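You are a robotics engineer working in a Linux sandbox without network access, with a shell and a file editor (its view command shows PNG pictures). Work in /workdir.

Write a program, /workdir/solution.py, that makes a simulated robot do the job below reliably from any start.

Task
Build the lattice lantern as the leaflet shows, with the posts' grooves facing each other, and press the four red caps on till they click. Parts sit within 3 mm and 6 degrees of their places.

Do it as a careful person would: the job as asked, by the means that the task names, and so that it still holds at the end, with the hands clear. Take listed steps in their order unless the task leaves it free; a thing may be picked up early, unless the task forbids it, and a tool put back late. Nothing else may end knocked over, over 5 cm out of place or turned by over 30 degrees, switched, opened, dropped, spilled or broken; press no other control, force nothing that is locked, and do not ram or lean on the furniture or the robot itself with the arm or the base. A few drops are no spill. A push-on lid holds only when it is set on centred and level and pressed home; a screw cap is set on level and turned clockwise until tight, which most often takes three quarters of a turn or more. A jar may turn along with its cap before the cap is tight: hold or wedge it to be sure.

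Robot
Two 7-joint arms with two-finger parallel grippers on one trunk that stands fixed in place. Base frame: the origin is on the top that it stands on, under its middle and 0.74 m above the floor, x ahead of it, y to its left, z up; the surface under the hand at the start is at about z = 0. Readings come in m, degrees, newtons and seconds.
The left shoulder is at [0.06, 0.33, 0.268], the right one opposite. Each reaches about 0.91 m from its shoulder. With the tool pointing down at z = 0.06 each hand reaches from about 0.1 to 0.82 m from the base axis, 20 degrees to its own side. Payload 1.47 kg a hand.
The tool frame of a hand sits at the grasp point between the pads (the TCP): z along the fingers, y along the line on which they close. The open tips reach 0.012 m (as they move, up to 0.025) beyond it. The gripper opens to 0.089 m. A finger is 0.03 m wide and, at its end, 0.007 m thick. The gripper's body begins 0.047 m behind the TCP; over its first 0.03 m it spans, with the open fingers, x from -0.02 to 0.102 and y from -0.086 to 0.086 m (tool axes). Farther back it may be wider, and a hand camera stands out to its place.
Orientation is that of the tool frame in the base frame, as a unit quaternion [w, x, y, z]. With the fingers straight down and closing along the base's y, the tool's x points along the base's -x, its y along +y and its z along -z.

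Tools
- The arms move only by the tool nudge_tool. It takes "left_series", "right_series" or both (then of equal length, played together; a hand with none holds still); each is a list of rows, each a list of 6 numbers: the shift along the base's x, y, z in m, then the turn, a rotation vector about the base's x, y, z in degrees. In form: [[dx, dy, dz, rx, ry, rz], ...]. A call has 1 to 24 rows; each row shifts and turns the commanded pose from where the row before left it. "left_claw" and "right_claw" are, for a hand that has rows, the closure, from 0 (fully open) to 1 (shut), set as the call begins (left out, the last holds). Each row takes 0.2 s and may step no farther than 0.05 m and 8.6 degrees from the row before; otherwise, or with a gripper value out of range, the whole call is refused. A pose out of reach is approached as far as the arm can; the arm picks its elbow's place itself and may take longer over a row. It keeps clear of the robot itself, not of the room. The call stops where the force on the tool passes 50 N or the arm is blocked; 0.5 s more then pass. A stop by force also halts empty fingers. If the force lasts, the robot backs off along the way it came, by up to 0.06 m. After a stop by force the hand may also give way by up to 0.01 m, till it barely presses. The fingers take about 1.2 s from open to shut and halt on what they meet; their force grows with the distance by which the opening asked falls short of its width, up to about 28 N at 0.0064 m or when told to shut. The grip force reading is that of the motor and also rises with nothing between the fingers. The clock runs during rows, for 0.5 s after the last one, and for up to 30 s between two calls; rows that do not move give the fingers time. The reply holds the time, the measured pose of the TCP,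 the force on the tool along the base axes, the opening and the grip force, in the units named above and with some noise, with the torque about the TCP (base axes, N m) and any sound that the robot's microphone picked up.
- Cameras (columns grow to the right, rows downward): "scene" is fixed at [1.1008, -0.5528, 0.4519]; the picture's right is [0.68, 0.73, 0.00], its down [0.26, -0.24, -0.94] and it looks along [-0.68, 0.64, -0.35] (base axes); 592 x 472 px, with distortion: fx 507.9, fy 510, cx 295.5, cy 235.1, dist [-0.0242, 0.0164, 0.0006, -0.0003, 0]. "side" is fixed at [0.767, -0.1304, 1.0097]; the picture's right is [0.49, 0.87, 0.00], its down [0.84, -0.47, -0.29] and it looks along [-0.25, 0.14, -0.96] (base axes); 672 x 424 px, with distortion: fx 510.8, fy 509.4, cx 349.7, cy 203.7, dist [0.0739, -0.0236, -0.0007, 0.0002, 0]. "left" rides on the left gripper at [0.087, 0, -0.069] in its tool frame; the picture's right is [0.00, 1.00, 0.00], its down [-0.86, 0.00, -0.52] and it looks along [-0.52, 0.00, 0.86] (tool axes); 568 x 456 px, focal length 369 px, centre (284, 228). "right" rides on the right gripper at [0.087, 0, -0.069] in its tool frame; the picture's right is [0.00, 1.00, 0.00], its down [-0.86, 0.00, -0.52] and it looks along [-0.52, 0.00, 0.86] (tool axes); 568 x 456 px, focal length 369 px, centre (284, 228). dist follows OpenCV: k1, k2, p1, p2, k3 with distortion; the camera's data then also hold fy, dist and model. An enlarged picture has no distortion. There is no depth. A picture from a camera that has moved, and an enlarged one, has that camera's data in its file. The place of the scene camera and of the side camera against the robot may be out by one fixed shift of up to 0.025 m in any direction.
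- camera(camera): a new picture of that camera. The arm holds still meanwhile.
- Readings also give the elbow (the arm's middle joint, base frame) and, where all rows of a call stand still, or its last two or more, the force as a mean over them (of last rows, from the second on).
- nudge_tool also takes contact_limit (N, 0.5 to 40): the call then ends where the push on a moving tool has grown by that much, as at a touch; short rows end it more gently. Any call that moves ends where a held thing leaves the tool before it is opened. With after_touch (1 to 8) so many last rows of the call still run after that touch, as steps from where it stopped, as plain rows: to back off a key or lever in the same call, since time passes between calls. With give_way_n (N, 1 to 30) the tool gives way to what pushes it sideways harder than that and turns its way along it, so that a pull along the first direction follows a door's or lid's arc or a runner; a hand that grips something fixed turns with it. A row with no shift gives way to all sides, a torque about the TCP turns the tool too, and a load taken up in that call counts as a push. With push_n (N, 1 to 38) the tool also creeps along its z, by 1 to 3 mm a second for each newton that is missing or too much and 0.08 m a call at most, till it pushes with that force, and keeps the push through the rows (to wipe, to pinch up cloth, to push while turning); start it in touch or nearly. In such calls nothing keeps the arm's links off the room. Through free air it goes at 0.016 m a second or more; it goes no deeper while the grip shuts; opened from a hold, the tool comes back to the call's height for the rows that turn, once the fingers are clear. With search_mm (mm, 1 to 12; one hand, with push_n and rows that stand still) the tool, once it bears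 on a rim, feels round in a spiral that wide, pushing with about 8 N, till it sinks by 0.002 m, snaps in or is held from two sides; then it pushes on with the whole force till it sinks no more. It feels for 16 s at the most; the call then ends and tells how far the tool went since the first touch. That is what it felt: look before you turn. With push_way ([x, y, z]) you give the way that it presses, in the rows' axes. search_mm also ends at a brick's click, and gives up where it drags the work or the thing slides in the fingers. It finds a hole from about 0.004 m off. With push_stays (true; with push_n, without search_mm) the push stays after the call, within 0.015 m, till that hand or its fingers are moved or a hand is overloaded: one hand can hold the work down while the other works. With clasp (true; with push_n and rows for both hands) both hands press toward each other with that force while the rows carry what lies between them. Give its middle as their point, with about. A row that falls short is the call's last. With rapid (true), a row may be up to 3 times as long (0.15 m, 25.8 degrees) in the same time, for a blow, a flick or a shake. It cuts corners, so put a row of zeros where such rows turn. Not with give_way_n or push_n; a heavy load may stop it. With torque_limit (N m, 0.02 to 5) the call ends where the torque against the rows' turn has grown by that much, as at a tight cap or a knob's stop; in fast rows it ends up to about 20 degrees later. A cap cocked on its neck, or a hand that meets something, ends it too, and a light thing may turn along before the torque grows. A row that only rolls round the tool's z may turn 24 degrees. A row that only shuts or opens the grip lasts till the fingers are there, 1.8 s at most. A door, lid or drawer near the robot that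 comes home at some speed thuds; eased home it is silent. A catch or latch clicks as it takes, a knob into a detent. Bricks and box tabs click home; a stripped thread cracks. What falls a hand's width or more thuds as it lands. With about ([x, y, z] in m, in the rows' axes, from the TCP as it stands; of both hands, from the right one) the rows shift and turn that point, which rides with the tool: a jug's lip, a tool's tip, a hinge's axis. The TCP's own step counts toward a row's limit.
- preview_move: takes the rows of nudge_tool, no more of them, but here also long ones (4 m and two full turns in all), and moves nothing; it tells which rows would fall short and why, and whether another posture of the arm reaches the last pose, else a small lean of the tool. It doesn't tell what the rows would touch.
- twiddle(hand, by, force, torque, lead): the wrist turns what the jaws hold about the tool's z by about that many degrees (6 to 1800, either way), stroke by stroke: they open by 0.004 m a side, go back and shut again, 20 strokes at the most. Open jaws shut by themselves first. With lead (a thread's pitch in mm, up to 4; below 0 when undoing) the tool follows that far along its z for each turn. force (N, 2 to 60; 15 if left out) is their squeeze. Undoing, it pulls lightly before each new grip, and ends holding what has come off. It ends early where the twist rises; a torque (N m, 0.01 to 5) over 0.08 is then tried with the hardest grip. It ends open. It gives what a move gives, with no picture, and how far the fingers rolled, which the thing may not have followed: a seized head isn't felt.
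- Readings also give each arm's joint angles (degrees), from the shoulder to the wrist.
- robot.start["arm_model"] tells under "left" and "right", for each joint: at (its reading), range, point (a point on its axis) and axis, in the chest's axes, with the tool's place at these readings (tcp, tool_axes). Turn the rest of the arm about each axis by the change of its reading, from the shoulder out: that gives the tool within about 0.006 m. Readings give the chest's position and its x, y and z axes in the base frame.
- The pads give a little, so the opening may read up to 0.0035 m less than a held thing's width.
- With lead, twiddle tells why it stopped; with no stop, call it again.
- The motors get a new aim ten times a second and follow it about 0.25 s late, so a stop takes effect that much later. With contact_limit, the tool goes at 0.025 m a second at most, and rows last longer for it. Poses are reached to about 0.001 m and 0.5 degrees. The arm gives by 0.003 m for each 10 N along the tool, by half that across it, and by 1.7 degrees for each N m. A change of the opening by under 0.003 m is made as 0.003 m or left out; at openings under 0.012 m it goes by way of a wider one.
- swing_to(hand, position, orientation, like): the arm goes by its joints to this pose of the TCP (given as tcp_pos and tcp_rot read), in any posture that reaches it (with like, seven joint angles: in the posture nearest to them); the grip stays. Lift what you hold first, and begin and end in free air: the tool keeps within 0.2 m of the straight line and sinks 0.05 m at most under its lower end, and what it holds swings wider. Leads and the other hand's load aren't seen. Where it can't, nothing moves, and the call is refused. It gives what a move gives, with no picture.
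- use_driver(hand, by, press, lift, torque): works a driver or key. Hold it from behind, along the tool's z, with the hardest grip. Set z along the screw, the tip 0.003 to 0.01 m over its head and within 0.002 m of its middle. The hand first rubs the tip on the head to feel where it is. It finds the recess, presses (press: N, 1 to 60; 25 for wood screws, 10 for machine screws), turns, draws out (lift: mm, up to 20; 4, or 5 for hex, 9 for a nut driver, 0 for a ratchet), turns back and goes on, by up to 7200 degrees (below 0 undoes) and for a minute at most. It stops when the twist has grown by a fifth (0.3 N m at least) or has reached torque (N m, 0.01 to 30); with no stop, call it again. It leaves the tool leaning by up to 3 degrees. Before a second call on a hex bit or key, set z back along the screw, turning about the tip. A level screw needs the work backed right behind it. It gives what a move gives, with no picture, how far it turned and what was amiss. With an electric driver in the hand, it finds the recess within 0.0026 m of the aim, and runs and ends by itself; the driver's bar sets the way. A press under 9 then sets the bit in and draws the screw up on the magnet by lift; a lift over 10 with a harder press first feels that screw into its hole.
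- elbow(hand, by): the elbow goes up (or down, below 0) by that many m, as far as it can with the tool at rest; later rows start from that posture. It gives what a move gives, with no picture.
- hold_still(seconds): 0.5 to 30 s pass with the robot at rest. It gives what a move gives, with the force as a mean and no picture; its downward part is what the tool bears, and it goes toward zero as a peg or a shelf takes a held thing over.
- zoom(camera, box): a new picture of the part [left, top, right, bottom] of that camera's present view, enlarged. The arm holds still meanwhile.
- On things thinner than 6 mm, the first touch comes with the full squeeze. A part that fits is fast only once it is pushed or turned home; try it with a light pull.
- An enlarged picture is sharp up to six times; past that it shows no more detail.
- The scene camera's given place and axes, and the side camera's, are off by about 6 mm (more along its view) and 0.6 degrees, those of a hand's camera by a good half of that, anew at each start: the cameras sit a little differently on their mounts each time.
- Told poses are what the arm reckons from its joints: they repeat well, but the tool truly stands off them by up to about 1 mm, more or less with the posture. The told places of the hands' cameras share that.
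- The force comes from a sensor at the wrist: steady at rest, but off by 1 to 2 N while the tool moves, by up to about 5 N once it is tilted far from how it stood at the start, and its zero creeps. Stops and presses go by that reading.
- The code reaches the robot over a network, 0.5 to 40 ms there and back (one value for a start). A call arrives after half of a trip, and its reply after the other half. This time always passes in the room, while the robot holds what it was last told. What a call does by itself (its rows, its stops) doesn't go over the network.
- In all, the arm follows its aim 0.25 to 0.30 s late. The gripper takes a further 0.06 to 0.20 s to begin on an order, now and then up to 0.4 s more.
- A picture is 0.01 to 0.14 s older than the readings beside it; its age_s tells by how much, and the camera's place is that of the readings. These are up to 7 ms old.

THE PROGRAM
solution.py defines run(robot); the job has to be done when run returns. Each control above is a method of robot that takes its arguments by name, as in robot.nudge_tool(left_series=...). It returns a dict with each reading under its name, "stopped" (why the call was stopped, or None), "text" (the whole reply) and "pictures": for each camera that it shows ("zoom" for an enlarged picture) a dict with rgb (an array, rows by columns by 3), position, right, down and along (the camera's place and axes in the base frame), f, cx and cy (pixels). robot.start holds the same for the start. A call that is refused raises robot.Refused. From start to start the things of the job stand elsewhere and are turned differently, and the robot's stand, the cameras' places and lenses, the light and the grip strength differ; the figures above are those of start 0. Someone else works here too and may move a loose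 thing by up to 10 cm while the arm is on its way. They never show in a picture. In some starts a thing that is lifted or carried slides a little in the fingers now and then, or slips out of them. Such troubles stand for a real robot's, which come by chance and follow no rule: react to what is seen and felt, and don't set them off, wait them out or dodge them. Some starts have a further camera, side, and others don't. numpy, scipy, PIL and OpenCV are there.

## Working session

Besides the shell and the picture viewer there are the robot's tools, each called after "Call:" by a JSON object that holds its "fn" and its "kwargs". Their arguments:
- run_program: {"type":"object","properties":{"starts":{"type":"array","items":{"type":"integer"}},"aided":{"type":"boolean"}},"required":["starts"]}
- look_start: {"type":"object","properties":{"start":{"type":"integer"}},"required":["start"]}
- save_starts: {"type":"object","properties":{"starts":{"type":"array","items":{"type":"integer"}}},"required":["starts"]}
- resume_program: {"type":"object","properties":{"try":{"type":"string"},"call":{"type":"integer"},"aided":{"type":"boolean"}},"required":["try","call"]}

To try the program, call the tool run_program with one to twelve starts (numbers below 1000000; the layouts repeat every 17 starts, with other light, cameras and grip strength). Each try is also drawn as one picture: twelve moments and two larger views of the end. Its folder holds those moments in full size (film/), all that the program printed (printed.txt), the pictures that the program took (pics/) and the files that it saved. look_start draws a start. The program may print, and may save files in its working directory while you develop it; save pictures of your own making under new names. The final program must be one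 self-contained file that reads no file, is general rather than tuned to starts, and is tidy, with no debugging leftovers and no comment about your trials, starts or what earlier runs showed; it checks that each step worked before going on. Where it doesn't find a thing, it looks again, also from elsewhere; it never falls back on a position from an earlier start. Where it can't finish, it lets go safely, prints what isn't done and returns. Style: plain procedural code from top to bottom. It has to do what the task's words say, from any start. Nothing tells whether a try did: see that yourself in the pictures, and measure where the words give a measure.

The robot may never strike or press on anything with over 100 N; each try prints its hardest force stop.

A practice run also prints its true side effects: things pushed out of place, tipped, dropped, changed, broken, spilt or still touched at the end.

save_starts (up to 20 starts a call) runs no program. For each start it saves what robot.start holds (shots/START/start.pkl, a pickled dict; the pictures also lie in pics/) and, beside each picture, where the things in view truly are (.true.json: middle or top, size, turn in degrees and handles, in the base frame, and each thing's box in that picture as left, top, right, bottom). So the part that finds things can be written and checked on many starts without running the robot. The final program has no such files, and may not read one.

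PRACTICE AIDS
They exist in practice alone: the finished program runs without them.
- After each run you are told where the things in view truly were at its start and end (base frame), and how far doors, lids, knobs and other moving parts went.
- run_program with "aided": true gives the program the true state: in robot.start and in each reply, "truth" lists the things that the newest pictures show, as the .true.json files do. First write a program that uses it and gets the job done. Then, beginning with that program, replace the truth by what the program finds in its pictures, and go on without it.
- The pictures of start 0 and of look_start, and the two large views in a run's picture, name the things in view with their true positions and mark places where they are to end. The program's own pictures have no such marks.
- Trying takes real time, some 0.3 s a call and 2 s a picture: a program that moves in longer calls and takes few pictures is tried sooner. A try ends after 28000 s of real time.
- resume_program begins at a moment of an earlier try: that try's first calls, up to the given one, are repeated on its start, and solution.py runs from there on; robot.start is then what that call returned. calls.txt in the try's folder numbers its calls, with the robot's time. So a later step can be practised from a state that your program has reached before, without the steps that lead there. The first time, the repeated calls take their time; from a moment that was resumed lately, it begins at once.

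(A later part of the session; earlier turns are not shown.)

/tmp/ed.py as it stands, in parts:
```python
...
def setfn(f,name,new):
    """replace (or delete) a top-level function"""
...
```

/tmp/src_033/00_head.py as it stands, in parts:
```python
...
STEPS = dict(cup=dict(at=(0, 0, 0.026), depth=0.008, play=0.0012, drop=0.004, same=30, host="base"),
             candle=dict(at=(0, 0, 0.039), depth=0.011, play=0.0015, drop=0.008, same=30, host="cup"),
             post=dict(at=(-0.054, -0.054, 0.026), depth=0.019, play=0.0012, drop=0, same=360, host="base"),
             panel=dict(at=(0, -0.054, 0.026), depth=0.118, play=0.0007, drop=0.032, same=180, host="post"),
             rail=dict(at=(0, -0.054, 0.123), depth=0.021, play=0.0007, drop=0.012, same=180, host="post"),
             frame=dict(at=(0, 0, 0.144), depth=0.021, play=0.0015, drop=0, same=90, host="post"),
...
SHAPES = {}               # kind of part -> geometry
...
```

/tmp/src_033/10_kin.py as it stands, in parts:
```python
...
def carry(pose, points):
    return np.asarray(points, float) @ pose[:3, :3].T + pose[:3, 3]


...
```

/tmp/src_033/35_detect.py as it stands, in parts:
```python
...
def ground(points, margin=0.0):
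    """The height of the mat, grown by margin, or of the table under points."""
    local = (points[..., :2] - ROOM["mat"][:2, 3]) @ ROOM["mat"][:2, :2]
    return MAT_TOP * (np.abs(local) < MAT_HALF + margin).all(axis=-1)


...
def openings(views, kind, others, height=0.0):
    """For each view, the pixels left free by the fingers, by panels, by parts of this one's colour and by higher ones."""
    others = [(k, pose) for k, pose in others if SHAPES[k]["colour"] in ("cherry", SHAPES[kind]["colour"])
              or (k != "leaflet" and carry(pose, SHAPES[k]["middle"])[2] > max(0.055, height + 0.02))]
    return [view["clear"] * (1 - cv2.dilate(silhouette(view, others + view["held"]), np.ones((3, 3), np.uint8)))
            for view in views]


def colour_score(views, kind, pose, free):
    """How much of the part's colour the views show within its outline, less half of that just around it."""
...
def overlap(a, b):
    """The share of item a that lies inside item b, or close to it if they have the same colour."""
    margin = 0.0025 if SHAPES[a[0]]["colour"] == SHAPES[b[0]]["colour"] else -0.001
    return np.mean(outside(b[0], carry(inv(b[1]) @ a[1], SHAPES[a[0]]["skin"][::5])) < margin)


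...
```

```bash
cd /workdir && cat src/60_plan.py
```

```text
# ---------------------------------------------------------------- planning how a part gets to its seat

def built():
    """The base and the parts that are built onto it."""
    return [part for part in PARTS if part["kind"] == "base" or "seat" in part]


def loose(kind):
    return [part for part in PARTS if part["kind"] == kind and "seat" not in part]


def free_seats(kind):
    """For each empty seat of this kind, by its number, the poses in which a part fills it."""
    base, step = loose("base")[0]["pose"], STEPS[kind]
    taken = [part["seat"] for part in PARTS if part["kind"] == kind and "seat" in part]
    return {seat: np.array([base @ turn("z", 90 * seat) @ shift(*step["at"]) @ turn("z", yaw)
                            for yaw in range(0, 360, step["same"])])
            for seat in range(COUNTS[kind]) if seat not in taken}


def squared(kind, pose):
    """The pose of a round part, rolled about its axis to a set turn; that of any other part as it is."""
    if kind not in ROUND:
        return pose
    x = carry(inv(pose), pose[:3, 3] + (ROOM["mat"][:3, 0] if abs(pose[2, 2]) > 0.98 else [0, 0, 1]))
    return pose @ turn("z", np.degrees(np.arctan2(x[1], x[0])))


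def plain_grips(kind):
    """A part's grips: its pose in the hand, the tool's pose as it closes on it, the width, the openings and a cost.

    A cup that is upside down is best taken at a slant, so that it can be laid on its side.
    """
    facings = dict(r=[turn("z", yaw) for yaw in range(0, 360, 30)], x=[turn("z", 90), turn("z", -90)],
                   y=[np.eye(4), turn("z", 180)], z=[turn("x", 90), turn("x", -90)])
    grips = []
    for (axis, width, centre, depths, asides, extra), quarter in product(GRIPS[kind], range(4 if kind == "frame" else 1)):
        middle, palm = turn("z", 90 * quarter) @ shift(*np.divide(centre, 1000)), hand_boxes(width / 1000)[10:]
        for facing, pitch, depth, aside in product(facings[axis], range(0, 360, 15), depths, asides):
            at, back = middle @ facing @ turn("y", pitch), shift(aside / 1000, 0, depth / 1000 - finger_tip(width / 1000))
            hold = inv(at @ back)
            cost = extra + 0.6 * depths.index(depth) + 25 * max(hold[2, 2] - 0.7, 0) * (kind == "cup")
            if distance_to(palm, carry(hold, SHAPES[kind]["skin"])) > 0.003:
                grips += [dict(hold=hold, grab=at @ turn("x", lean) @ back, width=width / 1000, plays=(0.024, 0.014, 0.007),
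                               scoop=np.zeros(3), jam=0, slope=0.65, cost=cost + abs(lean) / 15)
                          for lean in ((0, 15, -15) if kind == "rail" else (0,))]
    return grips


def hooking_grips():
    """Grips for a fallen panel: one finger goes at a slant under an edge, and the panel turns in as the fingers shut.

    Where the gap is low, the finger comes down beside the edge and then scoops under it.
    """
    middle, grips = shift(*SHAPES["panel"]["middle"]), []
    slants = ((0, 0), (15, 0), (30, 0), (45, 0), (30, 0.007), (45, 0.007))
    for facing, aside, pitch, depth in product((0, 180), (0, 0.03, -0.03), (0, 30, -30), (0.014, 0.008, 0.005)):
        edge = shift(aside, 0, 0.097) @ turn("z", facing) @ turn("y", 180)
        reach = turn("y", pitch) @ shift(z=depth - 0.016 * abs(np.tan(np.radians(pitch))) / 2 - finger_tip(0.006))
        hold, cost = inv(edge @ reach), 30 * abs(aside) + abs(pitch) / 20 + 0.025 / depth
        for quarter, side, (lean, scoop) in product(range(4), (1, -1), slants):
            clear = 0.006 - scoop * np.sin(np.radians(lean))
            opening = clear + 0.013 + (depth + 0.003) * np.tan(np.radians(lean))
            under = shift(0, -0.003 * side, -scoop) @ turn("x", side * lean) @ shift(y=(opening / 2 - clear) * side)
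            at = middle @ turn("y", 90 * quarter) @ inv(middle) @ edge
            grips.append(dict(hold=hold, grab=at @ under @ reach, scoop=scoop * at[:3, 2], width=0.006,
                              plays=(opening - 0.006,), jam=0.015, slope=0.42, cost=cost + lean / 20 + 50 * scoop))
    return grips


def make_grips():
    for kind in STEPS:
        SHAPES[kind]["grips"] = plain_grips(kind)
    SHAPES["panel"]["hooks"] = hooking_grips()


def swept_hand(width, back=BACK):
    """The boxes that the hand sweeps as it draws back along the fingers."""
    return hand_boxes(width) - [[0, 0, back], [0, 0, 0]]


def access(hand, poses, *moves):
    """The cost of working at each tool pose, and the joint angles there, drawn back from it and after each move."""
    cost, joints = postures(hand, poses, poses @ shift(z=-BACK), *(move @ poses for move in moves))
    for shunned in ARMS[hand]["shunned"]:
        cost += 1.5 * (np.abs(poses - shunned).max(axis=(1, 2)) < 0.1) + (norm((poses - shunned)[:, :3, 3], axis=1) < 0.02)
    stretch = norm(poses[:, :2, 3] - ARMS[hand]["point"][0, :2], axis=1)
    return cost + 2.5 * (1 + poses[:, 2, 2]) + 6 * np.maximum(stretch - 0.55, 0), joints


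def in_sight(hand, pose, point):
    """Whether nothing stands between the camera, at this tool pose, and a point."""
    line = np.linspace(point, (pose @ ARMS[hand]["mount"])[:3, 3], 24)[3:]
    return ROOM["tree"].query(line)[0].min() > 0.008


def pickings(hand, kind, pose):
    """The ways in which this hand can take a part that lies at this pose."""
    ways = []
    fallen = kind == "panel" and pose[2, 2] < 0.97
    for grip in SHAPES[kind]["grips"] + (SHAPES[kind]["hooks"] if fallen else []):
        if pose[2, :3] @ grip["grab"][:3, 2] > -grip["slope"]:
            continue
        grab = pose @ grip["grab"]
        back = grab @ shift(z=-BACK)
        if floor_room(grab, hand_boxes(grip["width"])) < 0.001 or box_room(back, hand_boxes(FULL_OPENING)) < 0.006:
            continue
        if any(box_room(shift(z=z) @ grab, hand_boxes(grip["width"])) < 0.003 for z in (0.025, 0.05, 0.075)):
            continue
        for play in grip["plays"]:
            opening = grip["width"] + play
            room = box_room(grab, swept_hand(opening)) if floor_room(grab, hand_boxes(opening)) > 0.001 else 0
            if room > min(play / 5, 0.004):
                cost = grip["cost"] + max(1 - room / 0.008, 0) + 0.004 / play + 3 * abs(grab[2, 1])
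                cost += 2 * (not in_sight(hand, back, carry(grab, [0, 0, 0.01])))
                ways.append(dict(grip, hand=hand, opening=opening, cost=cost))
                break
    if not ways:
        return []
    costs, (_, drawn, _) = access(hand, np.array([pose @ way["grab"] for way in ways]), shift(z=0.06))
    return [dict(way, cost=way["cost"] + cost, joints=joints) for way, cost, joints in zip(ways, costs, drawn) if cost < np.inf]


def placing(hand, hold, width, goals, depth, drop):
    """The best way to set a held part into one of these poses, or None: the goal, and how far above it to let go."""
    goals = goals[(goals @ inv(hold))[:, 2, 2] < 0.1]
    if not len(goals):
        return None
    poses = goals @ inv(hold)
    costs, (_, _, above) = access(hand, poses, shift(z=depth + HOVER))
    best, hand_out = dict(cost=np.inf), swept_hand(width + RELEASE)
    for number in np.argsort(costs):
        for rise in np.arange(0, drop + 0.001, 0.002):
            cost, pose = costs[number] + rise * 100, shift(z=rise) @ poses[number]
            if cost >= best["cost"]:
                break
            room = box_room(pose, hand_out) if floor_room(pose, hand_out) > 0.0005 else 0
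            if room > 0.001 and all(box_room(shift(z=z) @ pose, hand_boxes(width)) > 0.001 for z in (0.015, 0.03, 0.05)):
                cost += max(1 - room / 0.006, 0) + 1.5 * (pose[2, 0] < -0.8)
                best = min(best, dict(cost=cost, goal=goals[number], rise=rise, joints=above[number]), key=cost_of)
    return best if best["cost"] < np.inf else None


def seating(hand, kind, hold, width):
    """For each free seat that this hand can fill with a part so held, the best way.

    A post that cannot go in with its grooves facing the others is stood there anyhow, to be taken again from above.
    """
    ways, step = {}, STEPS[kind]
    for seat, goals in free_seats(kind).items():
        way = placing(hand, hold, width, goals, step["depth"], step["drop"])
        if not way and kind == "post":
            way = placing(hand, hold, width, goals @ [turn("z", yaw) for yaw in (90, 180, 270)], step["depth"], 0)
            way = way and dict(way, cost=way["cost"] + DETOUR / 2)
        if way:
            ways[seat] = way
    return ways


def transfers(kind, part, pose, known):
    """The best way to take the part from this pose for each free seat, and for laying it down (seat None)."""
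    seats = free_seats(kind)
    best = {seat: dict(cost=100 * DETOUR) for seat in [*seats, None]}
    for hand in HANDS:
        map_room(hand, part, parked=True)
        for way in sorted(pickings(hand, kind, pose), key=cost_of)[:40]:
            if way["cost"] > max(best[seat]["cost"] for seat in seats):
                break
            key = (hand, way["hold"].tobytes())
            if key not in known:
                known[key] = seating(hand, kind, way["hold"], way["width"])
            for seat, then in [*known[key].items(), (None, dict(cost=DETOUR))]:
                best[seat] = min(best[seat], dict(way, part=part, seat=seat, cost=way["cost"] + then["cost"]), key=cost_of)
    return best


def fumbles(part):
    """How often a part has been taken in vain from where it lies."""
    return sum(kind == part["kind"] and apart(kind, pose, part["pose"])[0] < 0.004 for kind, pose in ROOM["fumbled"])


def at_side(pose):
    """Whether a seat lies at the lantern's left or right, where a hand can also come in level."""
    return abs((inv(ROOM["mat"]) @ (pose - loose("base")[0]["pose"]))[1, 3]) > 0.027


def making_way():
    """The transfer of a rail from a seat at a side to one that a rail lying on its face cannot be brought to, or None."""
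    seats = free_seats("rail")
    if any(at_side(goals[0]) for goals in seats.values()) or any(abs(part["pose"][2, 2]) > 0.3 for part in loose("rail")):
        return None
    movable = [part for part in built() if part["kind"] == "rail" and at_side(part["pose"])]
    ways = [way for part in movable for seat, way in transfers("rail", part, part["pose"], {}).items() if seat in seats]
    return min((way for way in ways if "part" in way), key=cost_of, default=None)


def choose(kind):
    """The next transfer of a part of this kind (or None), and the parts that cannot be taken where they lie.

    The seats are shared out so that the other parts can follow. Those at the sides, the easiest to reach, come last.
    """
    table, stuck, known, seats = [], [], {}, free_seats(kind)
    for part in loose(kind):
        part["pose"] = squared(kind, part["pose"])
        ways = transfers(kind, part, part["pose"], known)
        table.append([min(ways[seat], ways[None], key=cost_of) for seat in seats])
        if fumbles(part) > 1 or all("part" not in way for way in table[-1]):
            stuck.append(part)
    aside = [at_side(goals[0]) for goals in seats.values()]
    pairs = zip(*linear_sum_assignment([[way["cost"] for way in row] for row in table]))
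    ways = [dict(table[row][column], cost=table[row][column]["cost"] + 10 * aside[column]) for row, column in pairs]
    return min((way for way in ways if "part" in way), key=cost_of, default=None), stuck


def free_places(kind, rests):
    """Poses in which a part rests on the mat, clear of all else: five lists, each with all its turns, the best first."""
    spots = grid(ROOM["mat"], MAT_HALF, 0.02).reshape(-1, 3) + [0, 0, MAT_TOP]
    things, skin = KDTree(ROOM["cloud"][ROOM["cloud"][:, 2] < 0.1, :2]), SHAPES[kind]["skin"]
    reach = np.max([norm(spots - ARMS[hand]["point"][0], axis=1) for hand in HANDS], axis=0)
    places = [[] for _ in range(5)]
    for rest, yaw in product(rests, range(0, 360, 45)):
        pose = turn("z", heading(ROOM["mat"]) + yaw) @ resting(kind, rest)
        outline = spots[:, None] + carry(pose, skin[::len(skin) // 120 + 1])
        room = things.query(outline[..., :2], distance_upper_bound=0.06)[0].min(axis=1).clip(0, 0.06)
        cost = np.where((room > 0.01) & ground(outline, -0.012).all(axis=1), reach - 3 * room, np.inf)
        for some in places:
            if cost.min() < np.inf:
                spot = spots[cost.argmin()]
                some.append(shift(*spot) @ pose)
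                cost[norm(spots - spot, axis=1) < 0.1] = np.inf
    return places


def stopover(hand):
    """The way to lay the held part down: so that it can be taken to a seat, else where it was taken, else as it hangs."""
    arm, known = ARMS[hand], {}
    part, kind = arm["held"], arm["held"]["kind"]
    rolls = np.array([turn("z", roll) for roll in range(0, 360, 30 if kind in ROUND else 90 if kind == "post" else 360)])
    rests = [tilt for tilt, _, _ in SHAPES[kind]["rests"][kind in ("post", "panel"):]] + [turn("x", -90)] * (kind == "rail")

    def setting(pose, extra=0):
        map_room(hand, parked=True)
        way = placing(hand, arm["hold"], arm["width"], pose @ rolls, 0.025, 0.008)
        return [dict(way, cost=way["cost"] + extra)] if way else []

    ways = setting(part["pose"], DETOUR + 5 * fumbles(part))
    for places in free_places(kind, rests):
        for way in [way for pose in places for way in setting(pose)]:
            onward = transfers(kind, part, squared(kind, way["goal"]), known)
            ways.append(dict(way, cost=way["cost"] + min(map(cost_of, onward.values()))))
        if any(way["cost"] < 6 for way in ways):
            break
    if not ways:
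        ways = [way for places in free_places(kind, [pointing(0) @ arm["hold"]]) for pose in places for way in setting(pose)]
    if not ways:
        raise Setback("there is no free spot")
    return min(ways, key=cost_of)


def drag_paths(part):
    """The paths along which a part can be drawn over what it lies on, shortest first: length, corner and end."""
    kind, mat = part["kind"], ROOM["mat"]
    skin, middle = carry(part["pose"], SHAPES[kind]["skin"]), carry(part["pose"], SHAPES[kind]["middle"])
    low = skin[skin[:, 2] < MAT_TOP - 0.005]
    here = carry(inv(mat), middle)[:2]
    bounds = TABLE if len(low) else np.array([0.01 - MAT_HALF, MAT_HALF - 0.01])

    def room(offset):
        place = here + offset @ mat[:3, :2]
        if (place < np.minimum(bounds[0], here) - 1e-6).any() or (place > np.maximum(bounds[1], here) + 1e-6).any():
            return -1
        rooms = [outside(name, carry(inv(pose), skin + offset)).min() for name, pose in standing(part)
                 if norm(carry(pose, SHAPES[name]["middle"]) - middle - offset) < SHAPES[name]["radius"] + 0.08]
        return min([(np.abs(carry(inv(mat), low + offset)[:, :2]) - MAT_HALF).max(axis=1).min(initial=1), *rooms])

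    def walk(start, step, count):
        return list(takewhile(lambda offset: room(offset) > need, (start + step * n for n in range(1, count))))

    start = np.zeros(3)
    need = np.clip(room(start) - 0.001, -0.004, 0.004)
    corners = [start, *walk(start, 0.02 * mat[:3, 1], 20), *walk(start, -0.02 * mat[:3, 1], 20)]
    paths = [(norm(corner) + norm(end - corner), corner, end) for corner in corners
             for end in [corner, *walk(corner, 0.002 * mat[:3, 0], 50)[::-4], *walk(corner, -0.002 * mat[:3, 0], 50)[::-4]]]
    return sorted((path for path in paths if path[0] > 0.005), key=lambda path: path[0])


def drawing_poses(kind, pose):
    """Tool poses with the shut fingers' tips on top of a part, to draw it along. Tips that lean hold it badly."""
    skin, middle = carry(pose, SHAPES[kind]["skin"]), carry(pose, SHAPES[kind]["middle"])
    top = shift(*middle[:2], skin[np.argsort(norm(skin[:, :2] - middle[:2], axis=1))[:30], 2].max())
    lengthwise = np.degrees(np.arctan2(*pose[1::-1, 2 if kind in ROUND else 0]))
    return [dict(touch=top @ pointing(lengthwise + yaw) @ turn("x", lean) @ shift(0, 0.007 * np.sign(lean), -finger_tip(0)),
                 on_top=True, cost=4 + 2 * (yaw % 180 != 0) + abs(lean) / 5)
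            for yaw, lean in product(range(0, 360, 45), (0, 15, -15, 30, -30))]


def pushing_poses(kind, pose, step):
    """Tool poses with the shut fingers low down behind a part, to push it by this step. A round part may roll off."""
    skin, middle = carry(pose, SHAPES[kind]["skin"]), carry(pose, SHAPES[kind]["middle"])
    track, ways = shift(*middle[:2]) @ turn("z", np.degrees(np.arctan2(step[1], step[0]))), []
    rear = carry(inv(track), skin)[:, 0].min()
    leans = [("x", 0), ("x", 15), ("x", -15), ("x", 30), ("x", -30), ("y", 20), ("y", -20)]
    for yaw, (axis, lean), aside in product(range(0, 360, 90), leans, (0, 0.007, -0.007)):
        for behind in np.arange(rear - 0.04, 0, 0.002):
            touch = track @ shift(behind, aside) @ turn(axis, lean) @ pointing(yaw) @ shift(z=-finger_tip(0))
            touch[2, 3] += 0.0025 - min(floor_room(moved @ touch, hand_boxes(0)) for moved in (shift(), shift(*step)))
            if distance_to(swept_hand(0), carry(inv(touch), skin)) < RUN_UP:
                cost = 2 * (yaw % 180 == 0) + abs(lean) / 10 + 200 * abs(aside) + 6 * (kind in ROUND)
                if behind > rear - 0.04 and distance_to(hand_boxes(0), carry(inv(touch), skin - 0.008 * unit(step))) == 0:
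                    ways.append(dict(touch=touch, on_top=False, cost=cost))
                break
    return ways


def touching(part, start, end):
    """The best way for the shut fingers to move a part straight from one offset to another."""
    kind, pose, step = part["kind"], shift(*start) @ part["pose"], end - start
    choices, ways = drawing_poses(kind, pose) + pushing_poses(kind, pose, step), [dict(cost=np.inf)]
    shifts = [shift(*offset) for offset in np.linspace(0, step + RUN_UP * unit(step), 9)]
    for hand in HANDS:
        map_room(hand, part, parked=True)
        clear = [way for way in choices if all(box_room(moved @ way["touch"], swept_hand(0)) > 0.002 for moved in shifts)]
        if clear:
            poses = np.array([way["touch"] for way in clear])
            costs, (_, drawn, *_) = access(hand, poses, shifts[4], shifts[8], shifts[8] @ shift(z=BACK))
            ways += [dict(way, hand=hand, step=step, joints=joints, cost=way["cost"] + cost)
                     for way, joints, cost in zip(clear, drawn, costs)]
    return min(ways, key=cost_of)


def dragging(part):
    """The first leg of the best way to move a low part to where it can be gripped, or None."""
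    kind, best, known, tried, longest = part["kind"], dict(cost=np.inf), {}, {}, 1
    if carry(part["pose"], SHAPES[kind]["corners"])[:, 2].max() > 0.06:
        return None
    for length, corner, end in drag_paths(part):
        if length > longest:
            break
        legs = [(*a, *b) for a, b in ((0 * corner, corner), (corner, end)) if norm(b - a) > 0.003]
        if tried.get(legs[0], dict(cost=0))["cost"] == np.inf:
            continue
        onward = min(transfers(kind, part, squared(kind, shift(*end) @ part["pose"]), known).values(), key=cost_of)
        if "part" in onward and onward["cost"] < best["cost"]:
            tried.update({leg: touching(part, *np.reshape(leg, (2, 3))) for leg in legs if leg not in tried})
            cost = onward["cost"] + sum(tried[leg]["cost"] for leg in legs) / 4 + 4 * length
            best = min(best, dict(tried[legs[0]], cost=cost), key=cost_of)
            longest = min(longest, length + 0.05 if best["cost"] < np.inf else 1)
    return best if "hand" in best else None
```

```bash
cd /workdir && cat src/70_steps.py src/80_run.py; cat logv.py
```

```text
# ---------------------------------------------------------------- taking and fitting a part

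def push_on(hand):
    """The force on the tool at rest."""
    nudge(hand, [[0] * 6] * 2)
    return np.array(NOW[hand + "_contact_force"])


def advance(hand, pose, limit, speed=0.025):
    """Moves to a pose, but stops at a push of limit newtons. Returns how far short of the pose the tool ends."""
    start = tool(hand)
    slide(hand, pose, speed, contact_limit=limit)
    return (pose - tool(hand))[:3, 3] @ unit((pose - start)[:3, 3])


def withdraw(hand, distance=BACK):
    """Draws the hand back along its fingers."""
    slide(hand, tool(hand) @ shift(z=-distance), 0.06)


def lift(hand, height):
    """Raises the hand by up to this much, as far as the arm reaches."""
    for rise in np.arange(height, 0.005, -0.02):
        if arm_can_slide(hand, shift(z=rise) @ tool(hand)):
            return slide(hand, shift(z=rise) @ tool(hand), 0.06)


def fetch(way):
    """Takes a part in the way planned."""
    hand, part = way["hand"], way["part"]
    arm, kind, planned = ARMS[hand], part["kind"], part["pose"]
    dbg("FETCH", kind, hand, "seat", way["seat"], "cost", way["cost"], "hold", mmdeg(way["hold"]), "open", way["opening"])  #DBG
    take_turn(hand)
    open_to(hand, FULL_OPENING)
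    with shunning(hand, planned @ way["grab"]):
        travel(hand, planned @ way["grab"] @ shift(z=-BACK), way["joints"])
        measure_part(hand, part)
    grab = part["pose"] @ way["grab"]
    map_room(hand, part)
    distance, angle = apart(kind, planned, part["pose"])
    if (distance > 0.012 or angle > 12 or box_room(grab, swept_hand(way["opening"])) < 0.001
            or floor_room(grab, hand_boxes(way["width"])) < 0.0003):
        raise Setback(f"the {kind} lies otherwise than it seemed")
    with shunning(hand, grab):
        if not arm_can_slide(hand, grab):
            raise Setback(f"the arm has no room to reach the {kind}")
    glide(hand, grab @ shift(z=-BACK))
    open_to(hand, way["opening"])
    try:
        with shunning(hand, grab):
            close_in(hand, part, grab, way)
    except Setback:
        ROOM["fumbled"].append((kind, part["pose"]))
        open_to(hand, way["opening"])
        slide(hand, grab @ shift(z=-BACK), 0.06)
        raise
    arm.update(held=part, hold=way["hold"], width=way["width"], seat=way["seat"], tries=0)
    part.pop("seat", None)
    PARTS[:] = [known for known in PARTS if known is part or "seat" in known
                or overlap((known["kind"], known["pose"]), (kind, part["pose"])) < 0.2]
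    lift(hand, next((rise for rise in np.arange(0.07, 0.2, 0.02) if hand_room(hand, shift(z=rise) @ grab) > 0.018), 0.2))


def close_in(hand, part, grab, way):
    """Brings the open fingers round a part, after a last look at it, and shuts them."""
    kind = part["kind"]
    glide(hand, grab @ shift(z=-0.045))
    view = snap(hand, around(kind, part["pose"], 0.006))
    motion, support, _ = fit([view], [(kind, part["pose"])], standing(part), (1.5, 1.5, 0.5, 0.5, 0.5, 2))
    dbg("last look", apart(kind, part["pose"], motion @ part["pose"])[0] * 1000, support)  #DBG
    if support < 0.3 or apart(kind, part["pose"], motion @ part["pose"])[0] > 0.003:
        raise Setback(f"the {kind} has moved")
    if advance(hand, grab @ shift(z=-0.004), 5) > 0.002 or advance(hand, grab, 5, 0.008) > 0.002:
        raise Setback(f"the fingers met something beside the {kind}")
    if way["scoop"].any():
        advance(hand, shift(*part["pose"][:3, :3] @ way["scoop"]) @ grab, 4, 0.008)
    nudge(hand, [[0] * 6], **{hand + "_claw": 1.0})
    dbg("gripped", NOW[hand + "_width"], "off", step_to(hand, grab) * [1e3, 1e3, 1e3, 1, 1, 1], NOW[hand + "_contact_force"])  #DBG
    if not -0.0035 < NOW[hand + "_width"] - way["width"] < 0.0035 + way["jam"]:
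        raise Setback(f"the fingers did not close on the {kind} as they should")


def drag(part, way):
    """Moves a part by a step with the shut fingers: drawn along under their tips, or pushed from behind."""
    hand, touch, step = way["hand"], way["touch"], way["step"]
    dbg("DRAG", hand, mmdeg(touch), way["on_top"], step * 1000, way["cost"])  #DBG
    ARMS[hand]["shunned"].append(touch)
    take_turn(hand)
    open_to(hand, 0)
    travel(hand, touch @ shift(z=-BACK), way["joints"])
    if (advance(hand, touch @ shift(z=-0.008), 4) > 0.002
            or (advance(hand, touch @ shift(z=0.006 * way["on_top"]), 2, 0.004) > 0.0015) != way["on_top"]):
        withdraw(hand)
        raise Lost(f"the {part['kind']} is not felt where it was seen")
    dbg("touched", step_to(hand, touch) * 1000)  #DBG
    if way["on_top"]:
        count = int(np.ceil(norm(step) / 0.004))
        nudge(hand, [[0] * 6] + [[*step / count, 0, 0, 0]] * count, push_n=6, push_way=[0, 0, -1])
    else:
        short = advance(hand, shift(*step + RUN_UP * unit(step)) @ touch, 4)
        step = step - np.clip(short, 0, norm(step)) * unit(step)
    dbg("leg", step_to(hand, touch) * 1000, NOW[hand + "_contact_force"])  #DBG
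    withdraw(hand)
    part["pose"] = shift(*step) @ part["pose"]
    inspect(part)


def let_go(hand):
    """Opens the fingers as far as there is room for and draws them back."""
    arm = ARMS[hand]
    arm["held"]["pose"] = tool(hand) @ arm["hold"]
    widths = [min(arm["width"] + play, FULL_OPENING) for play in (0.024, 0.014, RELEASE)]
    open_to(hand, next((width for width in widths if box_room(tool(hand), swept_hand(width)) > 0.002), widths[-1]))
    arm["held"] = None
    withdraw(hand)


def feel_in(hand, kind, goal):
    """Lowers the held part into its seat's mouth, trying a little to each side where it lands on the rim."""
    arm, depth = ARMS[hand], STEPS[kind]["depth"]
    trials = [np.multiply(trial, sign) for trial in TRIALS[(arm["tries"] - 1) % len(TRIALS)] for sign in (1, -1)]
    for x, y, yaw in np.array([(0, 0, 0), *trials]) * STEPS[kind]["play"]:
        aim = goal @ twist([x, y, 0, 0, 0, yaw / 0.05]) @ inv(arm["hold"])
        for above in (0.008, 0.004, 0.002):
            if advance(hand, shift(z=depth + above) @ aim, 4, 0.025 if above > 0.005 else 0.01) > 0.0025:
                raise Setback(f"the {kind} met something above its seat")
        free = push_on(hand)
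        off = step_to(hand, shift(z=depth + 0.002) @ aim) * [1e3, 1e3, 1e3, 1, 1, 1]  #DBG
        short = advance(hand, shift(z=depth - 0.006) @ aim, 3, 0.003)
        dbg("feel", np.array([x, y, yaw]) * 1000, "off", off, "sunk", 6 - short * 1000, "force", push_on(hand) - free, (np.array(NOW[hand + "_moment"]) * 100))  #DBG
        if short < 0.003:
            return aim, free
        slide(hand, shift(z=0.006) @ tool(hand), 0.03)
    raise Setback(f"the {kind} did not go in")


def push_home(hand, kind, aim, free, rise):
    """Lowers a part that has entered its seat until it is home, or as far as the fingers may go."""
    end = shift(z=rise if rise else -0.0015) @ aim
    while tool(hand)[2, 3] > end[2, 3] + 0.007:
        if advance(hand, shift(z=max(tool(hand)[2, 3] - end[2, 3] - 0.03, 0.004)) @ end, 8) > 0.0015:
            break
    for limit in (5, 15, 30):
        short = advance(hand, end, limit, 0.005)
        push = push_on(hand)[2] - free[2]
        dbg("push", limit, "short", short * 1000, "force", np.array(NOW[hand + "_contact_force"]) - free)  #DBG
        if short < 0.0026:
            break
    nudge(hand, [[0, 0, max(push, 0) / STIFFNESS, 0, 0, 0]])


def press(part, home):
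    """Presses a part down from above with shut fingers. Returns the hand, and how far above its seat the part ends."""
    kind, goal = part["kind"], loose("base")[0]["pose"] @ home
    rim_point = [0, dict(cup=0.0226, frame=0.055).get(kind, 0), SHAPES[kind]["corners"][:, 2].max()]
    top = max((carry(turn("z", yaw), rim_point) for yaw in range(0, 360, 90)), key=lambda point: part["pose"][2, :3] @ point)
    poses = np.array([shift(*carry(part["pose"], top)) @ pointing(heading(goal) + yaw) @ shift(z=-finger_tip(0))
                      for yaw in range(0, 360, 30)])
    ways = []
    for hand in HANDS:
        map_room(hand, part, parked=True)
        costs, (_, drawn, _) = access(hand, poses, shift(z=0.02))
        ways += [dict(hand=hand, pose=pose, joints=joints, cost=cost + np.abs(joints - joints_now(hand)).max() / 200)
                 for pose, joints, cost in zip(poses, drawn, costs) if box_room(pose, swept_hand(0)) > 0.003]
    way = min(ways, key=cost_of, default=dict(cost=np.inf))
    if way["cost"] == np.inf:
        raise Setback(f"the {kind} cannot be pressed")
    hand, pose = way["hand"], way["pose"]
    take_turn(hand)
    open_to(hand, 0)
    with shunning(hand, pose):
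        travel(hand, pose @ shift(z=-BACK), way["joints"])
    for back in (0.025, 0.008):
        advance(hand, pose @ shift(z=-back), 5)
    free = push_on(hand)[2]
    for force in (18, 29, 38) if kind == "cap" else (18,):
        advance(hand, pose @ shift(z=0.03), max(force + free - push_on(hand)[2], 2), 0.004)
        dbg("stage", force, NOW[hand + "_contact_force"], NOW["clicks"])  #DBG
        if NOW["clicks"]:
            break
    proud = tool(hand)[2, 3] - finger_tip(0) - carry(goal, top)[2]
    dbg("pressed", kind, hand, "by", (pose[2, 3] - tool(hand)[2, 3]) * 1000, "proud", proud * 1000, push_on(hand), NOW["clicks"])  #DBG
    slide(hand, pose @ shift(z=-BACK), 0.06)
    return hand, proud


def settle(hand, part, seat, home):
    """Checks a part in its seat, and presses it home if it is not. A cap is home once it has clicked."""
    kind = part["kind"]
    aside, proud, angle = measure_fit(hand, part, home)
    for _ in range(3):
        if aside > 0.005 or angle > 12 or (NOW["clicks"] if kind == "cap" else proud < 0.002):
            break
        hand, proud = press(part, home)
        if not NOW["clicks"]:
            aside, _, angle = measure_fit(hand, part, home)
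    if kind == "cap" and NOW["clicks"]:
        part["pose"] = loose("base")[0]["pose"] @ home
    elif aside > 0.003 or proud > 0.002 or angle > 5:
        part["misfit"] = True
        raise Setback(f"the {kind} does not sit right")
    elif kind == "cap":
        print("A cap was pressed down fully, but no click was heard.")
    part.update(seat=seat, home=home)


def deliver(hand):
    """Builds the held part in, or lays it down where it can be taken better."""
    arm = ARMS[hand]
    part, kind = arm["held"], arm["held"]["kind"]
    take_turn(hand)
    ways = seating(hand, kind, arm["hold"], arm["width"]) if arm["seat"] is not None and arm["tries"] < 5 else {}
    if not ways:
        return lay_down(hand)
    seat = arm["seat"] if arm["seat"] in ways else min(ways, key=lambda number: ways[number]["cost"])
    way, hover = ways[seat], shift(z=STEPS[kind]["depth"] + HOVER)
    home = home_of(kind, seat, way["goal"])
    arm["tries"] += 1
    dbg("DELIVER", kind, "seat", seat, "rise", way["rise"], "q", way["joints"].round())  #DBG
    with shunning(hand, way["goal"] @ inv(arm["hold"])):
        travel(hand, hover @ way["goal"] @ inv(arm["hold"]), way["joints"])
        goal = measure_seat(hand, kind, way["goal"])
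        glide(hand, hover @ goal @ inv(arm["hold"]))
        if not measure_hold(hand, goal[:3, 3] + [0, 0, STEPS[kind]["depth"]]):
            arm["tries"] += 1
            raise Setback(f"the {kind} is not seen in the hand")
    NOW["clicks"] = 0
    try:
        push_home(hand, kind, *feel_in(hand, kind, goal), way["rise"])
    except Setback:
        lift(hand, HOVER)
        raise
    let_go(hand)
    settle(hand, part, seat, home)


def lay_down(hand):
    """Lays the held part on a free spot of the mat."""
    arm, way = ARMS[hand], stopover(hand)
    part = arm["held"]
    dbg("LAY DOWN", mmdeg(way["goal"]), way["rise"])  #DBG
    map_room(hand)
    with shunning(hand, way["goal"] @ inv(arm["hold"])):
        travel(hand, shift(z=0.025 + HOVER) @ way["goal"] @ inv(arm["hold"]), way["joints"])
    measure_hold(hand, way["goal"][:3, 3])
    pose = shift(z=way["rise"]) @ way["goal"] @ inv(arm["hold"])
    advance(hand, shift(z=0.005) @ pose, 5)
    advance(hand, pose, 3, 0.005)
    ROOM["fumbled"].append((part["kind"], part["pose"]))
    arm["shunned"].append(part["pose"] @ inv(arm["hold"]))
    let_go(hand)
    part["pose"] = way["goal"]


# ---------------------------------------------------------------- the job

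def holder():
    """The hand that holds a part, or None. A part that has left the fingers is looked for."""
    for hand, arm in ARMS.items():
        if arm["held"]:
            push_on(hand)
            if NOW[hand + "_width"] > max(arm["width"] / 3, 0.003):
                return hand
            part, arm["held"] = arm["held"], None
            PARTS[:] = [known for known in PARTS if known is not part]
            raise Lost(f"the {part['kind']} has left the fingers")
    return None


def to_do():
    """The kinds of parts that are still to be built in, in the leaflet's order."""
    return [kind for kind in STEPS if sum(part["kind"] == kind for part in built()) < COUNTS[kind]]


def knocked_out(views, part):
    """Whether the views show a part, which merely stood in its seat, somewhere else."""
    kind, pose = part["kind"], part["pose"]
    near = shift(*carry(pose, SHAPES[kind]["middle"]))
    poses = find(views, kind, 1, standing(part), near, (0.2, 0.2), [(pose, -0.2)], [(near, (0.08, 0.08, 0.02))])
    return any(apart(kind, pose, found)[0] > 0.006 for found in poses)


def look_again(variant):
    """Surveys the work area anew, and finds the lantern and the loose parts in it."""
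    views = survey(variant)
    if not measure_lantern(views):
        base = loose("base")[0]["pose"]
        for found in find(views, "base", 1, standing(*built()), ROOM["mat"], MAT_HALF):
            for part in built():
                part["pose"] = like("frame", found, base) @ inv(base) @ part["pose"]
    inside = [part for kind in ("cup", "candle") for part in built() if part["kind"] == kind]
    if all(part["kind"] != "panel" for part in built()):
        for part in dropwhile(lambda part: not knocked_out(views, part), inside):
            dbg("KNOCKED OUT", part["kind"])  #DBG
            del part["seat"]
    kind = to_do()[0]
    NOW.setdefault("dbg surveys", {})[NOW["calls"]] = (kind, [_slim(v) for v in views], _copy.deepcopy(PARTS))  #DBG
    for name in [kind, *(name for name in STEPS if name != kind)]:
        take_stock(views, [name], kind)


def work_on(kind):
    """Does the next thing that brings a part of this kind nearer to its seat."""
    hand = holder()
    if hand:
        return deliver(hand)
    if not loose(kind):
        raise Lost(f"no {kind} is seen")
    for part, (seat, goals) in product(loose(kind), free_seats(kind).items()):
        distance, angle = apart(kind, goals[0], part["pose"])
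        if distance < 0.006 and angle < 10 and "misfit" not in part:
            home = home_of(kind, seat, part["pose"])
            part.update(pose=like(kind, part["pose"], goals[0]), misfit=True)
            NOW["clicks"] = 0
            return settle(press(part, home)[0], part, seat, home)
    way, stuck = choose(kind)
    for part in loose(kind):
        on_table = carry(part["pose"], SHAPES[kind]["corners"])[:, 2].min() < MAT_TOP / 2
        if "inspected" not in part and (on_table or any(part is one for one in stuck)):
            return inspect(part)
    for part in stuck:
        plan = dragging(part)
        if plan:
            return drag(part, plan)
    if way is None:
        raise Lost(f"no {kind} can be gripped where it lies")
    fetch((kind == "rail" and way["seat"] is None and making_way()) or way)


def build():
    """Fits the parts in their order, until all are in or the attempts for one kind are used up."""
    attempts = {kind: 20 + 8 * COUNTS[kind] for kind in STEPS}
    lost, surveys = False, 0
    while to_do() and attempts[to_do()[0]]:
        attempts[to_do()[0]] -= 1
        try:
            if lost:
                look_again(surveys)
                lost, surveys = False, surveys + 1
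            work_on(to_do()[0])
        except Setback as setback:
            print(f"Trying again: {setback}.")
            dbg("SETBACK", setback)  #DBG
            lost = isinstance(setback, Lost)


def stand_clear():
    """Lays down what a hand still holds, and parks both arms."""
    for _ in range(4):
        with suppress(Setback):
            hand = holder()
            if hand:
                take_turn(hand)
                lay_down(hand)
    for hand in HANDS * 2:
        with suppress(Setback):
            park(hand)


def run(robot):
    try:
        get_ready(robot)
        build()
    except Setback as setback:
        print(f"Giving up: {setback}.")
    stand_clear()
    print(f"Not done: {', '.join(to_do())}." if to_do() else "The lantern is built.")


exec(open('/workdir/off.py').read())
def dbg(*a): print(*a)
def mmdeg(T):
    x=untwist(T); return '(%.1f %.1f %.1f|%.2f %.2f %.2f)'%(*(x[:3]*1e3),*np.degrees(x[3:]))
def open_log(run):
    global LOG,RUN
    RUN=run if '/' in run else sorted(glob.glob('/workdir/runs/%s*'%run))[-1]
    LOG=pickle.load(open(RUN+'/log.pkl','rb')); ARMS.update(LOG['arms']); TONES.update(LOG.get('tones') or {h:ARMS[h]['mat tone'] for h in HANDS}); ROOM['mat']=LOG['mat']; _V.clear(); return LOG
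_V={}
def picfile(n):
    fs=sorted(glob.glob(RUN+'/pics/*.png'),key=lambda f:int(f.split('/')[-1].split('_')[0])); fs=[f for f in fs if not f.split('/')[-1].startswith('000')]
    pics=[c[0] for c in LOG['calls'] if c[1] in('camera','zoom')]
    return fs[pics.index(n)+len(fs)-len(pics)]
def full(v):
    v=dict(v); v['image']=np.float32(cv2.imread(picfile(v['call']))[...,::-1])
    v.setdefault('camera',v.get('hand'))
    if v['camera']=='scene':
        v['clear']=np.ones(v['image'].shape[:2],np.float32)
        for T,w in v['hands']:
            for c in carry(T,box_corners(hand_boxes(w))): blank_out(v,c)
        return v
    a=ARMS[v['camera']]; keep=a['mount']; a['mount']=inv(v['tool'])@v['pose']; mount_view(v); a['mount']=keep
    return v
def calls(a=0,b=10**9):
    for n,name,k,r in LOG['calls']:
        if a<=n<=b:
            h=k.get('hand') or k.get('camera') or ('left' if 'left_series' in k else 'right')
            s=''
            if name=='nudge_tool':
                R=np.array(k[h+'_series']); s='%d rows sum %s'%(len(R),np.r_[R.sum(0)[:3]*1e3,R.sum(0)[3:]].round(1).tolist())+''.join(' %s=%s'%(x,np.round(y,3)) for x,y in k.items() if 'series' not in x)
            if name=='swing_to': s='like %s'%np.round(k['like']).astype(int).tolist()
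            if h+'_tcp_pos' in r: s+=' -> %s F%s M%s w%.1f'%((np.array(r[h+'_tcp_pos'])*1e3).round(1).tolist(),r[h+'_contact_force'],r[h+'_moment'],r[h+'_width']*1e3)+(' q%s'%np.round(r[h+'_joint angles']).astype(int).tolist() if name=='swing_to' else '')
            print(n,name[:5],h[0],s,(r.get('stopped') or '')[-60:])
def fits_at(n,who=None): return [f for f in LOG['fits'] if f['at']==n and (who is None or f['who']==who)]
def show(f,s=1,crop=None,moved=True):
    items=[(k,(f['result'][0] if moved else np.eye(4))@p) for k,p in f['items']]
    return [draw(full(v),items,f['others']+v['held'],s=s,crop=crop) for v in f['views']]
def restore(n):
    import copy
    P,A,R=copy.deepcopy(LOG['snaps'][n]); PARTS[:]=P; [ARMS[h].update(A[h]) for h in A]; ROOM.update(R); ROOM['scene']=LOG.get('scene')
    for c in LOG['calls']:
        if c[0]<=n: NOW.update(c[3])
    if 'grips' not in SHAPES['cup']: make_grips()
def versus(*a): return ''
```

```bash
cd /workdir && python - <<'E'
exec(open('/tmp/ed.py').read())
setfn('35_detect.py','scored','''
def sunk(kind, pose):
    """How deep a part at this pose would reach into the mat or the table."""
    corners = carry(pose, SHAPES[kind]["corners"])
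    return (ground(corners, -0.01) - corners[:, 2]).max()


def scored(views, kind, others, fitted):
    """Gives each fit a cost, by its edges' support, the colour that the others leave to it and how deep it is sunk.

    The best comes first.
    """
    heights = [carry(entry["pose"], SHAPES[kind]["middle"])[2] for entry in fitted]
    free = openings(views, kind, others, min(heights, default=0))
    costs = [2 + entry["handicap"] - entry["support"] - colour_score(views, kind, entry["pose"], free)
             + np.clip(40 * (sunk(kind, entry["pose"]) - 0.003), 0, 0.2) for entry in fitted]
    return sorted((dict(entry, cost=cost) for entry, cost in zip(fitted, costs)), key=cost_of)
''')
setfn('35_detect.py','possible','''
def possible(kind, pose, others):
    """Whether a part can lie so: neither sunk into the table nor inside another thing."""
    supports = (kind + " rack", STEPS.get(kind, {}).get("host"))
    return sunk(kind, pose) < 0.015 and all(overlap((kind, pose), item) < 0.2 for item in others if item[0] not in supports)
''')
E
cat off.py | head -30; cat dev3.py; grep -n "measured rail\|scores rail\|stock rail\|SETBACK" runs/033_start123/printed.txt | cut -c1-220 | head -70
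```

```text
# offline helpers: exec the sources, load logs
import glob,pickle,time,sys
for f in sorted(glob.glob('/workdir/src/*.py')): exec(compile(open(f).read(),f,'exec'))
np.set_printoptions(precision=2,suppress=True,linewidth=200)
make_shapes(); DEBUG=[]
def tool_of(r,h):
    q=r[h+'_tcp_rot']; T=shift(*r[h+'_tcp_pos']); T[:3,:3]=Rotation.from_quat([*q[1:],q[0]]).as_matrix(); return T
def log_views(run):
    out=[]
    for n,k,r in pickle.load(open(run+'/log.pkl','rb')):
        if n in('zoom','camera') and k['camera'] in HANDS:
            h=k['camera']; c=r['pictures']['zoom' if n=='zoom' else h]
            P=shift(*c['position']); P[:3,:3]=Rotation.from_matrix(np.array([c['right'],c['down'],c['along']]).T).as_matrix()
            im=c['rgb'].astype(np.float32); clear=np.ones(im.shape[:2],np.float32)
            out.append(dict(held=[],hand=h,pose=P,told=P.copy(),f=c['f'],centre=np.array([c['cx'],c['cy']])-0.5,image=im,clear=clear,tool=tool_of(r,h),width=r[h+'_width'],truth=r.get('truth'),r=r,zoom=n=='zoom'))
    for h in HANDS:
        t=np.concatenate([tones(v['image'])[::4,::4].reshape(-1,3) for v in out if v['hand']==h] or [np.zeros((1,3))])
        ARMS.setdefault(h,{})['mat tone']=np.median(t[greenish(t)],axis=0)
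    return out
def draw(view,items,others=[],s=2,crop=None,col=(0,255,255)):
    im=cv2.resize(view['image'][...,::-1].astype(np.uint8),None,fx=s,fy=s,interpolation=cv2.INTER_CUBIC)
    allp=[]
    for it in items:
        p,px,nr,ol,_=visible_edges(view,[it],[o for o in others+items if o is not it])
        for q,o in zip(px,ol):
            u=((q+.5)*s-.5); cv2.circle(im,(int(round(u[0]*16)),int(round(u[1]*16))),8,col if o else (255,128,0),-1,cv2.LINE_AA,4)
        allp.append(px)
    if crop and len(np.concatenate(allp)):
        px=np.concatenate(allp); a=np.maximum((px.min(0)-crop)*s,0).astype(int); b=((px.max(0)+crop)*s).astype(int); im=im[a[1]:b[1],a[0]:b[0]]
    return im

# ================= development only
import pickle, time as _time, traceback as _tb
np.set_printoptions(precision=1,suppress=True,linewidth=220)
NOW['calls']=0; FITS=[]; CALLS=[]; EVENTS=[]
def mmdeg(T):
    x=untwist(T); return '(%.1f %.1f %.1f|%.2f %.2f %.2f)'%(*(x[:3]*1e3),*np.degrees(x[3:]))
def dbg(*a):
    if a[0]=='SETBACK': NOW['setbacks']=NOW.get('setbacks',0)+1
    with open('dbg.txt','a') as f: print('[%d %.0fs]'%(NOW['calls'],NOW.get('time_s',0)),*[round(float(x),4) if isinstance(x,(float,np.floating)) else x for x in a],file=f)
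_KIND={'oak lantern base':'base','red candle cup':'cup','battery candle':'candle','grooved walnut post':'post','lattice panel':'panel','maple rail':'rail','oak top frame':'frame'}
def versus(kind,poses):
    out=''
    for p in poses:
        m=carry(p,SHAPES[kind]['middle']); ts=[t for t in NOW.get('truth',[]) if _KIND.get(t['name'])==kind and 'centre' in t]
        if ts:
            t=min(ts,key=lambda t:norm(m-t['centre'])); out+=' vs truth %s yaw %.1f'%(((m-t['centre'])*1e3).round(1).tolist(),(heading(p)-t.get('yaw',0)+45)%90-45)
    return out
_call=call
def call(name,**k):
    NOW['calls']+=1
    try: r=_call(name,**k)
    except Exception as e:
        dbg('REFUSED',name,e); NOW['calls']-=1; raise
    CALLS.append((NOW['calls'],name,k,{a:b for a,b in r.items() if a not in('pictures','arm_model')}))
    if 'truth' in r: NOW['truth']=r['truth']
    if r.get('stopped') and 'as much as was asked' not in r['stopped']: dbg('STOPPED',name,r['stopped'])
    for a in r:
        if 'sound' in a or 'heard' in a: dbg('SOUND',a,r[a])
    for l in r.get('text','').split('\n'):
        if 'leant' in l: dbg('LEANT',l)
    return r
_fit=fit
def _slim(v): return {a:b for a,b in v.items() if a in('pose','f','centre','camera','hands','tool','width','held','call')}
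def fit(views,items,others,spread,pivot=None,**k):
    r=_fit(views,items,others,spread,pivot,**k)
    FITS.append(dict(at=NOW['calls'],who=_tb.extract_stack(limit=2)[0].name,views=[_slim(v) for v in views],items=items,others=others,spread=spread,pivot=pivot,result=r)); return r
import copy as _copy
SNAPS={}; MAXSET=8; RESUME=None
_holder=holder
def holder():
    SNAPS[NOW['calls']]=_copy.deepcopy((PARTS,{h:{k:v for k,v in a.items() if k!='lens'} for h,a in ARMS.items()},{k:v for k,v in ROOM.items() if k not in('tree','cloud','scene')}))
    dbg('-- checkpoint')
    return _holder()
_get_ready=get_ready
def get_ready(robot):
    global RESUME
    if robot.start['time_s']<0.5: return _get_ready(robot)
    def _t(r): return min(abs(float(l.split()[1])-robot.start['time_s']) for l in open('/workdir/runs/%s/calls.txt'%r[0]) if l.split()[0]==str(r[1]))
    RESUME=min(RESUME,key=_t); dbg('resume',RESUME,_t(RESUME))
    L=pickle.load(open('/workdir/runs/%s/log.pkl'%RESUME[0],'rb')); P,A,R=L['snaps'][RESUME[1]]; old='tones' not in L; R.setdefault('doubted',[]); R.setdefault('fumbled',[])
    if old:
        st=pickle.load(open('/workdir/shots/%s/start.pkl'%RESUME[0].split('start')[1],'rb')); L['scene']=dict(to_view(st['pictures']['scene']),error=np.eye(4)); L['tones']={h:A[h]['mat tone'] for h in A}; L['tones']['scene']=mat_tone([L['scene']['image']]); [a.setdefault('tries',0) for a in A.values()]; [L['arms'][h].update(lens=to_view(st['pictures'][h])) for h in A]
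    TONES.update(L['tones']); ROOM['scene']=L['scene']
    PARTS[:]=P; ARMS.update({h:dict(A[h],lens=L['arms'][h]['lens']) for h in A}); ROOM.update(R); NOW.update(robot.start,robot=robot,clicks=0,calls=RESUME[1]); make_shapes(); make_grips(); nudge('left',[[0]*6])
    if old: place_scene_camera()
    HOOK()
def HOOK(): pass
def dump():
    pickle.dump(dict(fits=FITS,calls=CALLS,arms=ARMS,parts=PARTS,mat=ROOM.get('mat'),snaps=SNAPS,tones=TONES,scene=ROOM.get('scene'),survey=NOW.get('dbg survey'),surveys=NOW.get('dbg surveys')),open('log.pkl','wb'))
_run=run
def run(robot):
    t=_time.time()
    try: _run(robot)
    except TestEnd: print('test ends')
    except Exception: print(_tb.format_exc())
    dump(); print('real',round(_time.time()-t),'cpu',round(_time.process_time()),'calls',NOW['calls'],'sim',NOW.get('time_s'))

# ---- practice only: let chosen parts fall on the way, to try the recovery
DROPS={}; _rng=None; _armed=[None]; SEED=0; LAST='roof'; AGAIN={}; SKIP=()
class TestEnd(Exception): pass
def _drop(hand):
    dbg('TEST DROP',ARMS[hand]['held']['kind'],mmdeg(tool(hand)@ARMS[hand]['hold']))
    nudge(hand,[[0]*6],**{hand+'_claw':max(0.,1-(ARMS[hand]['width']+0.03)/FULL_OPENING)}); nudge(hand,[[0]*6]*2); nudge(hand,[[0]*6],**{hand+'_claw':1.0})
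    raise Setback('test drop')
_fetch=fetch
def fetch(way):
    global _rng
    if _rng is None: _rng=np.random.default_rng(int(abs(ROOM['mat'][0,3]+ROOM['mat'][1,3])*1e7)+SEED)
    _fetch(way); k=way['part']['kind']; n=COUNTS[k]-len(free_seats(k)); hand=way['hand']
    if NOW.pop('again',0):
        for _ in range(60):
            p=tool(hand)@ARMS[hand]['hold']; low=carry(p,SHAPES[k]['corners'])[:,2].min()
            to=carry(ROOM['mat'],[_rng.uniform(-.12,.13),_rng.uniform(-.35,.35),_rng.uniform(.08,.16)-low+p[2,3]])
            pose=shift(*to)@turn('z',_rng.uniform(-60,60))@turn('x',_rng.uniform(-12,12))@turn('y',_rng.uniform(-12,12))@shift(*-p[:3,3])@tool(hand)
            if hand_room(hand,pose)>0.02:
                with suppress(Setback): travel(hand,pose); break
        _drop(hand)
    if k in DROPS and not isinstance(DROPS[k],list): DROPS[k]=sorted(_rng.choice(COUNTS[k],DROPS[k],replace=False).tolist())
    if DROPS.get(k) and n>=DROPS[k][0] and way['seat'] is not None: DROPS[k].pop(0); _armed[0]=hand
_travel=travel
def travel(hand,pose,joints=None):
    if _armed[0]==hand and ARMS[hand]['held'] and joints is not None:
        _armed[0]=None; stops=route(hand,joints_now(hand),joints)
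        if stops:
            pts=[joints_now(hand)]+stops; P=chain(ARMS[hand],pts)[:,7,:3,3]; d=np.r_[0,np.cumsum(norm(np.diff(P,axis=0),axis=1)+1e-3)]; u=_rng.uniform(0.02,0.9)*d[-1]
            for i in range(1,len(pts)):
                q=pts[i] if d[i]<u else pts[i-1]+(pts[i]-pts[i-1])*(u-d[i-1])/(d[i]-d[i-1])
                swing(hand,q,chain(ARMS[hand],q)[0,7])
                if d[i]>=u: break
            _drop(hand)
    return _travel(hand,pose,joints)
_work_on=work_on; _to_do=to_do
def to_do(): return [k for k in _to_do() if k not in SKIP]
def work_on(kind):
    global SKIP
    if NOW.get('kind')!=kind: NOW['setbacks']=0; NOW['kind']=kind
    if list(STEPS).index(kind)>list(STEPS).index(LAST): raise TestEnd()
    if NOW['setbacks']>MAXSET:
        dbg('TEST FAILED',kind)
        if not DROPS or kind=='post' or any(a['held'] for a in ARMS.values()): raise TestEnd()
        SKIP+=(kind,)+dict(cup=('candle',),panel=('rail',),frame=('cap','roof')).get(kind,()); return
    n=len(built()); r=_work_on(kind)
    if len(built())>n:
        NOW['setbacks']=0
        if not free_seats(kind) and AGAIN.get(kind):   # take one out again and drop it once more
            AGAIN[kind]-=1; ps=[p for p in built() if p['kind']==kind]; p=ps[_rng.integers(len(ps))]; del p['seat']; p['misfit']=True; NOW['again']=1; dbg('TEST AGAIN',kind)
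    return r
_print=print
def print(*a,**k):
    if 'file' in k or not (DROPS and a and str(a[0]).startswith('Trying')): _print(*a,**k)
```

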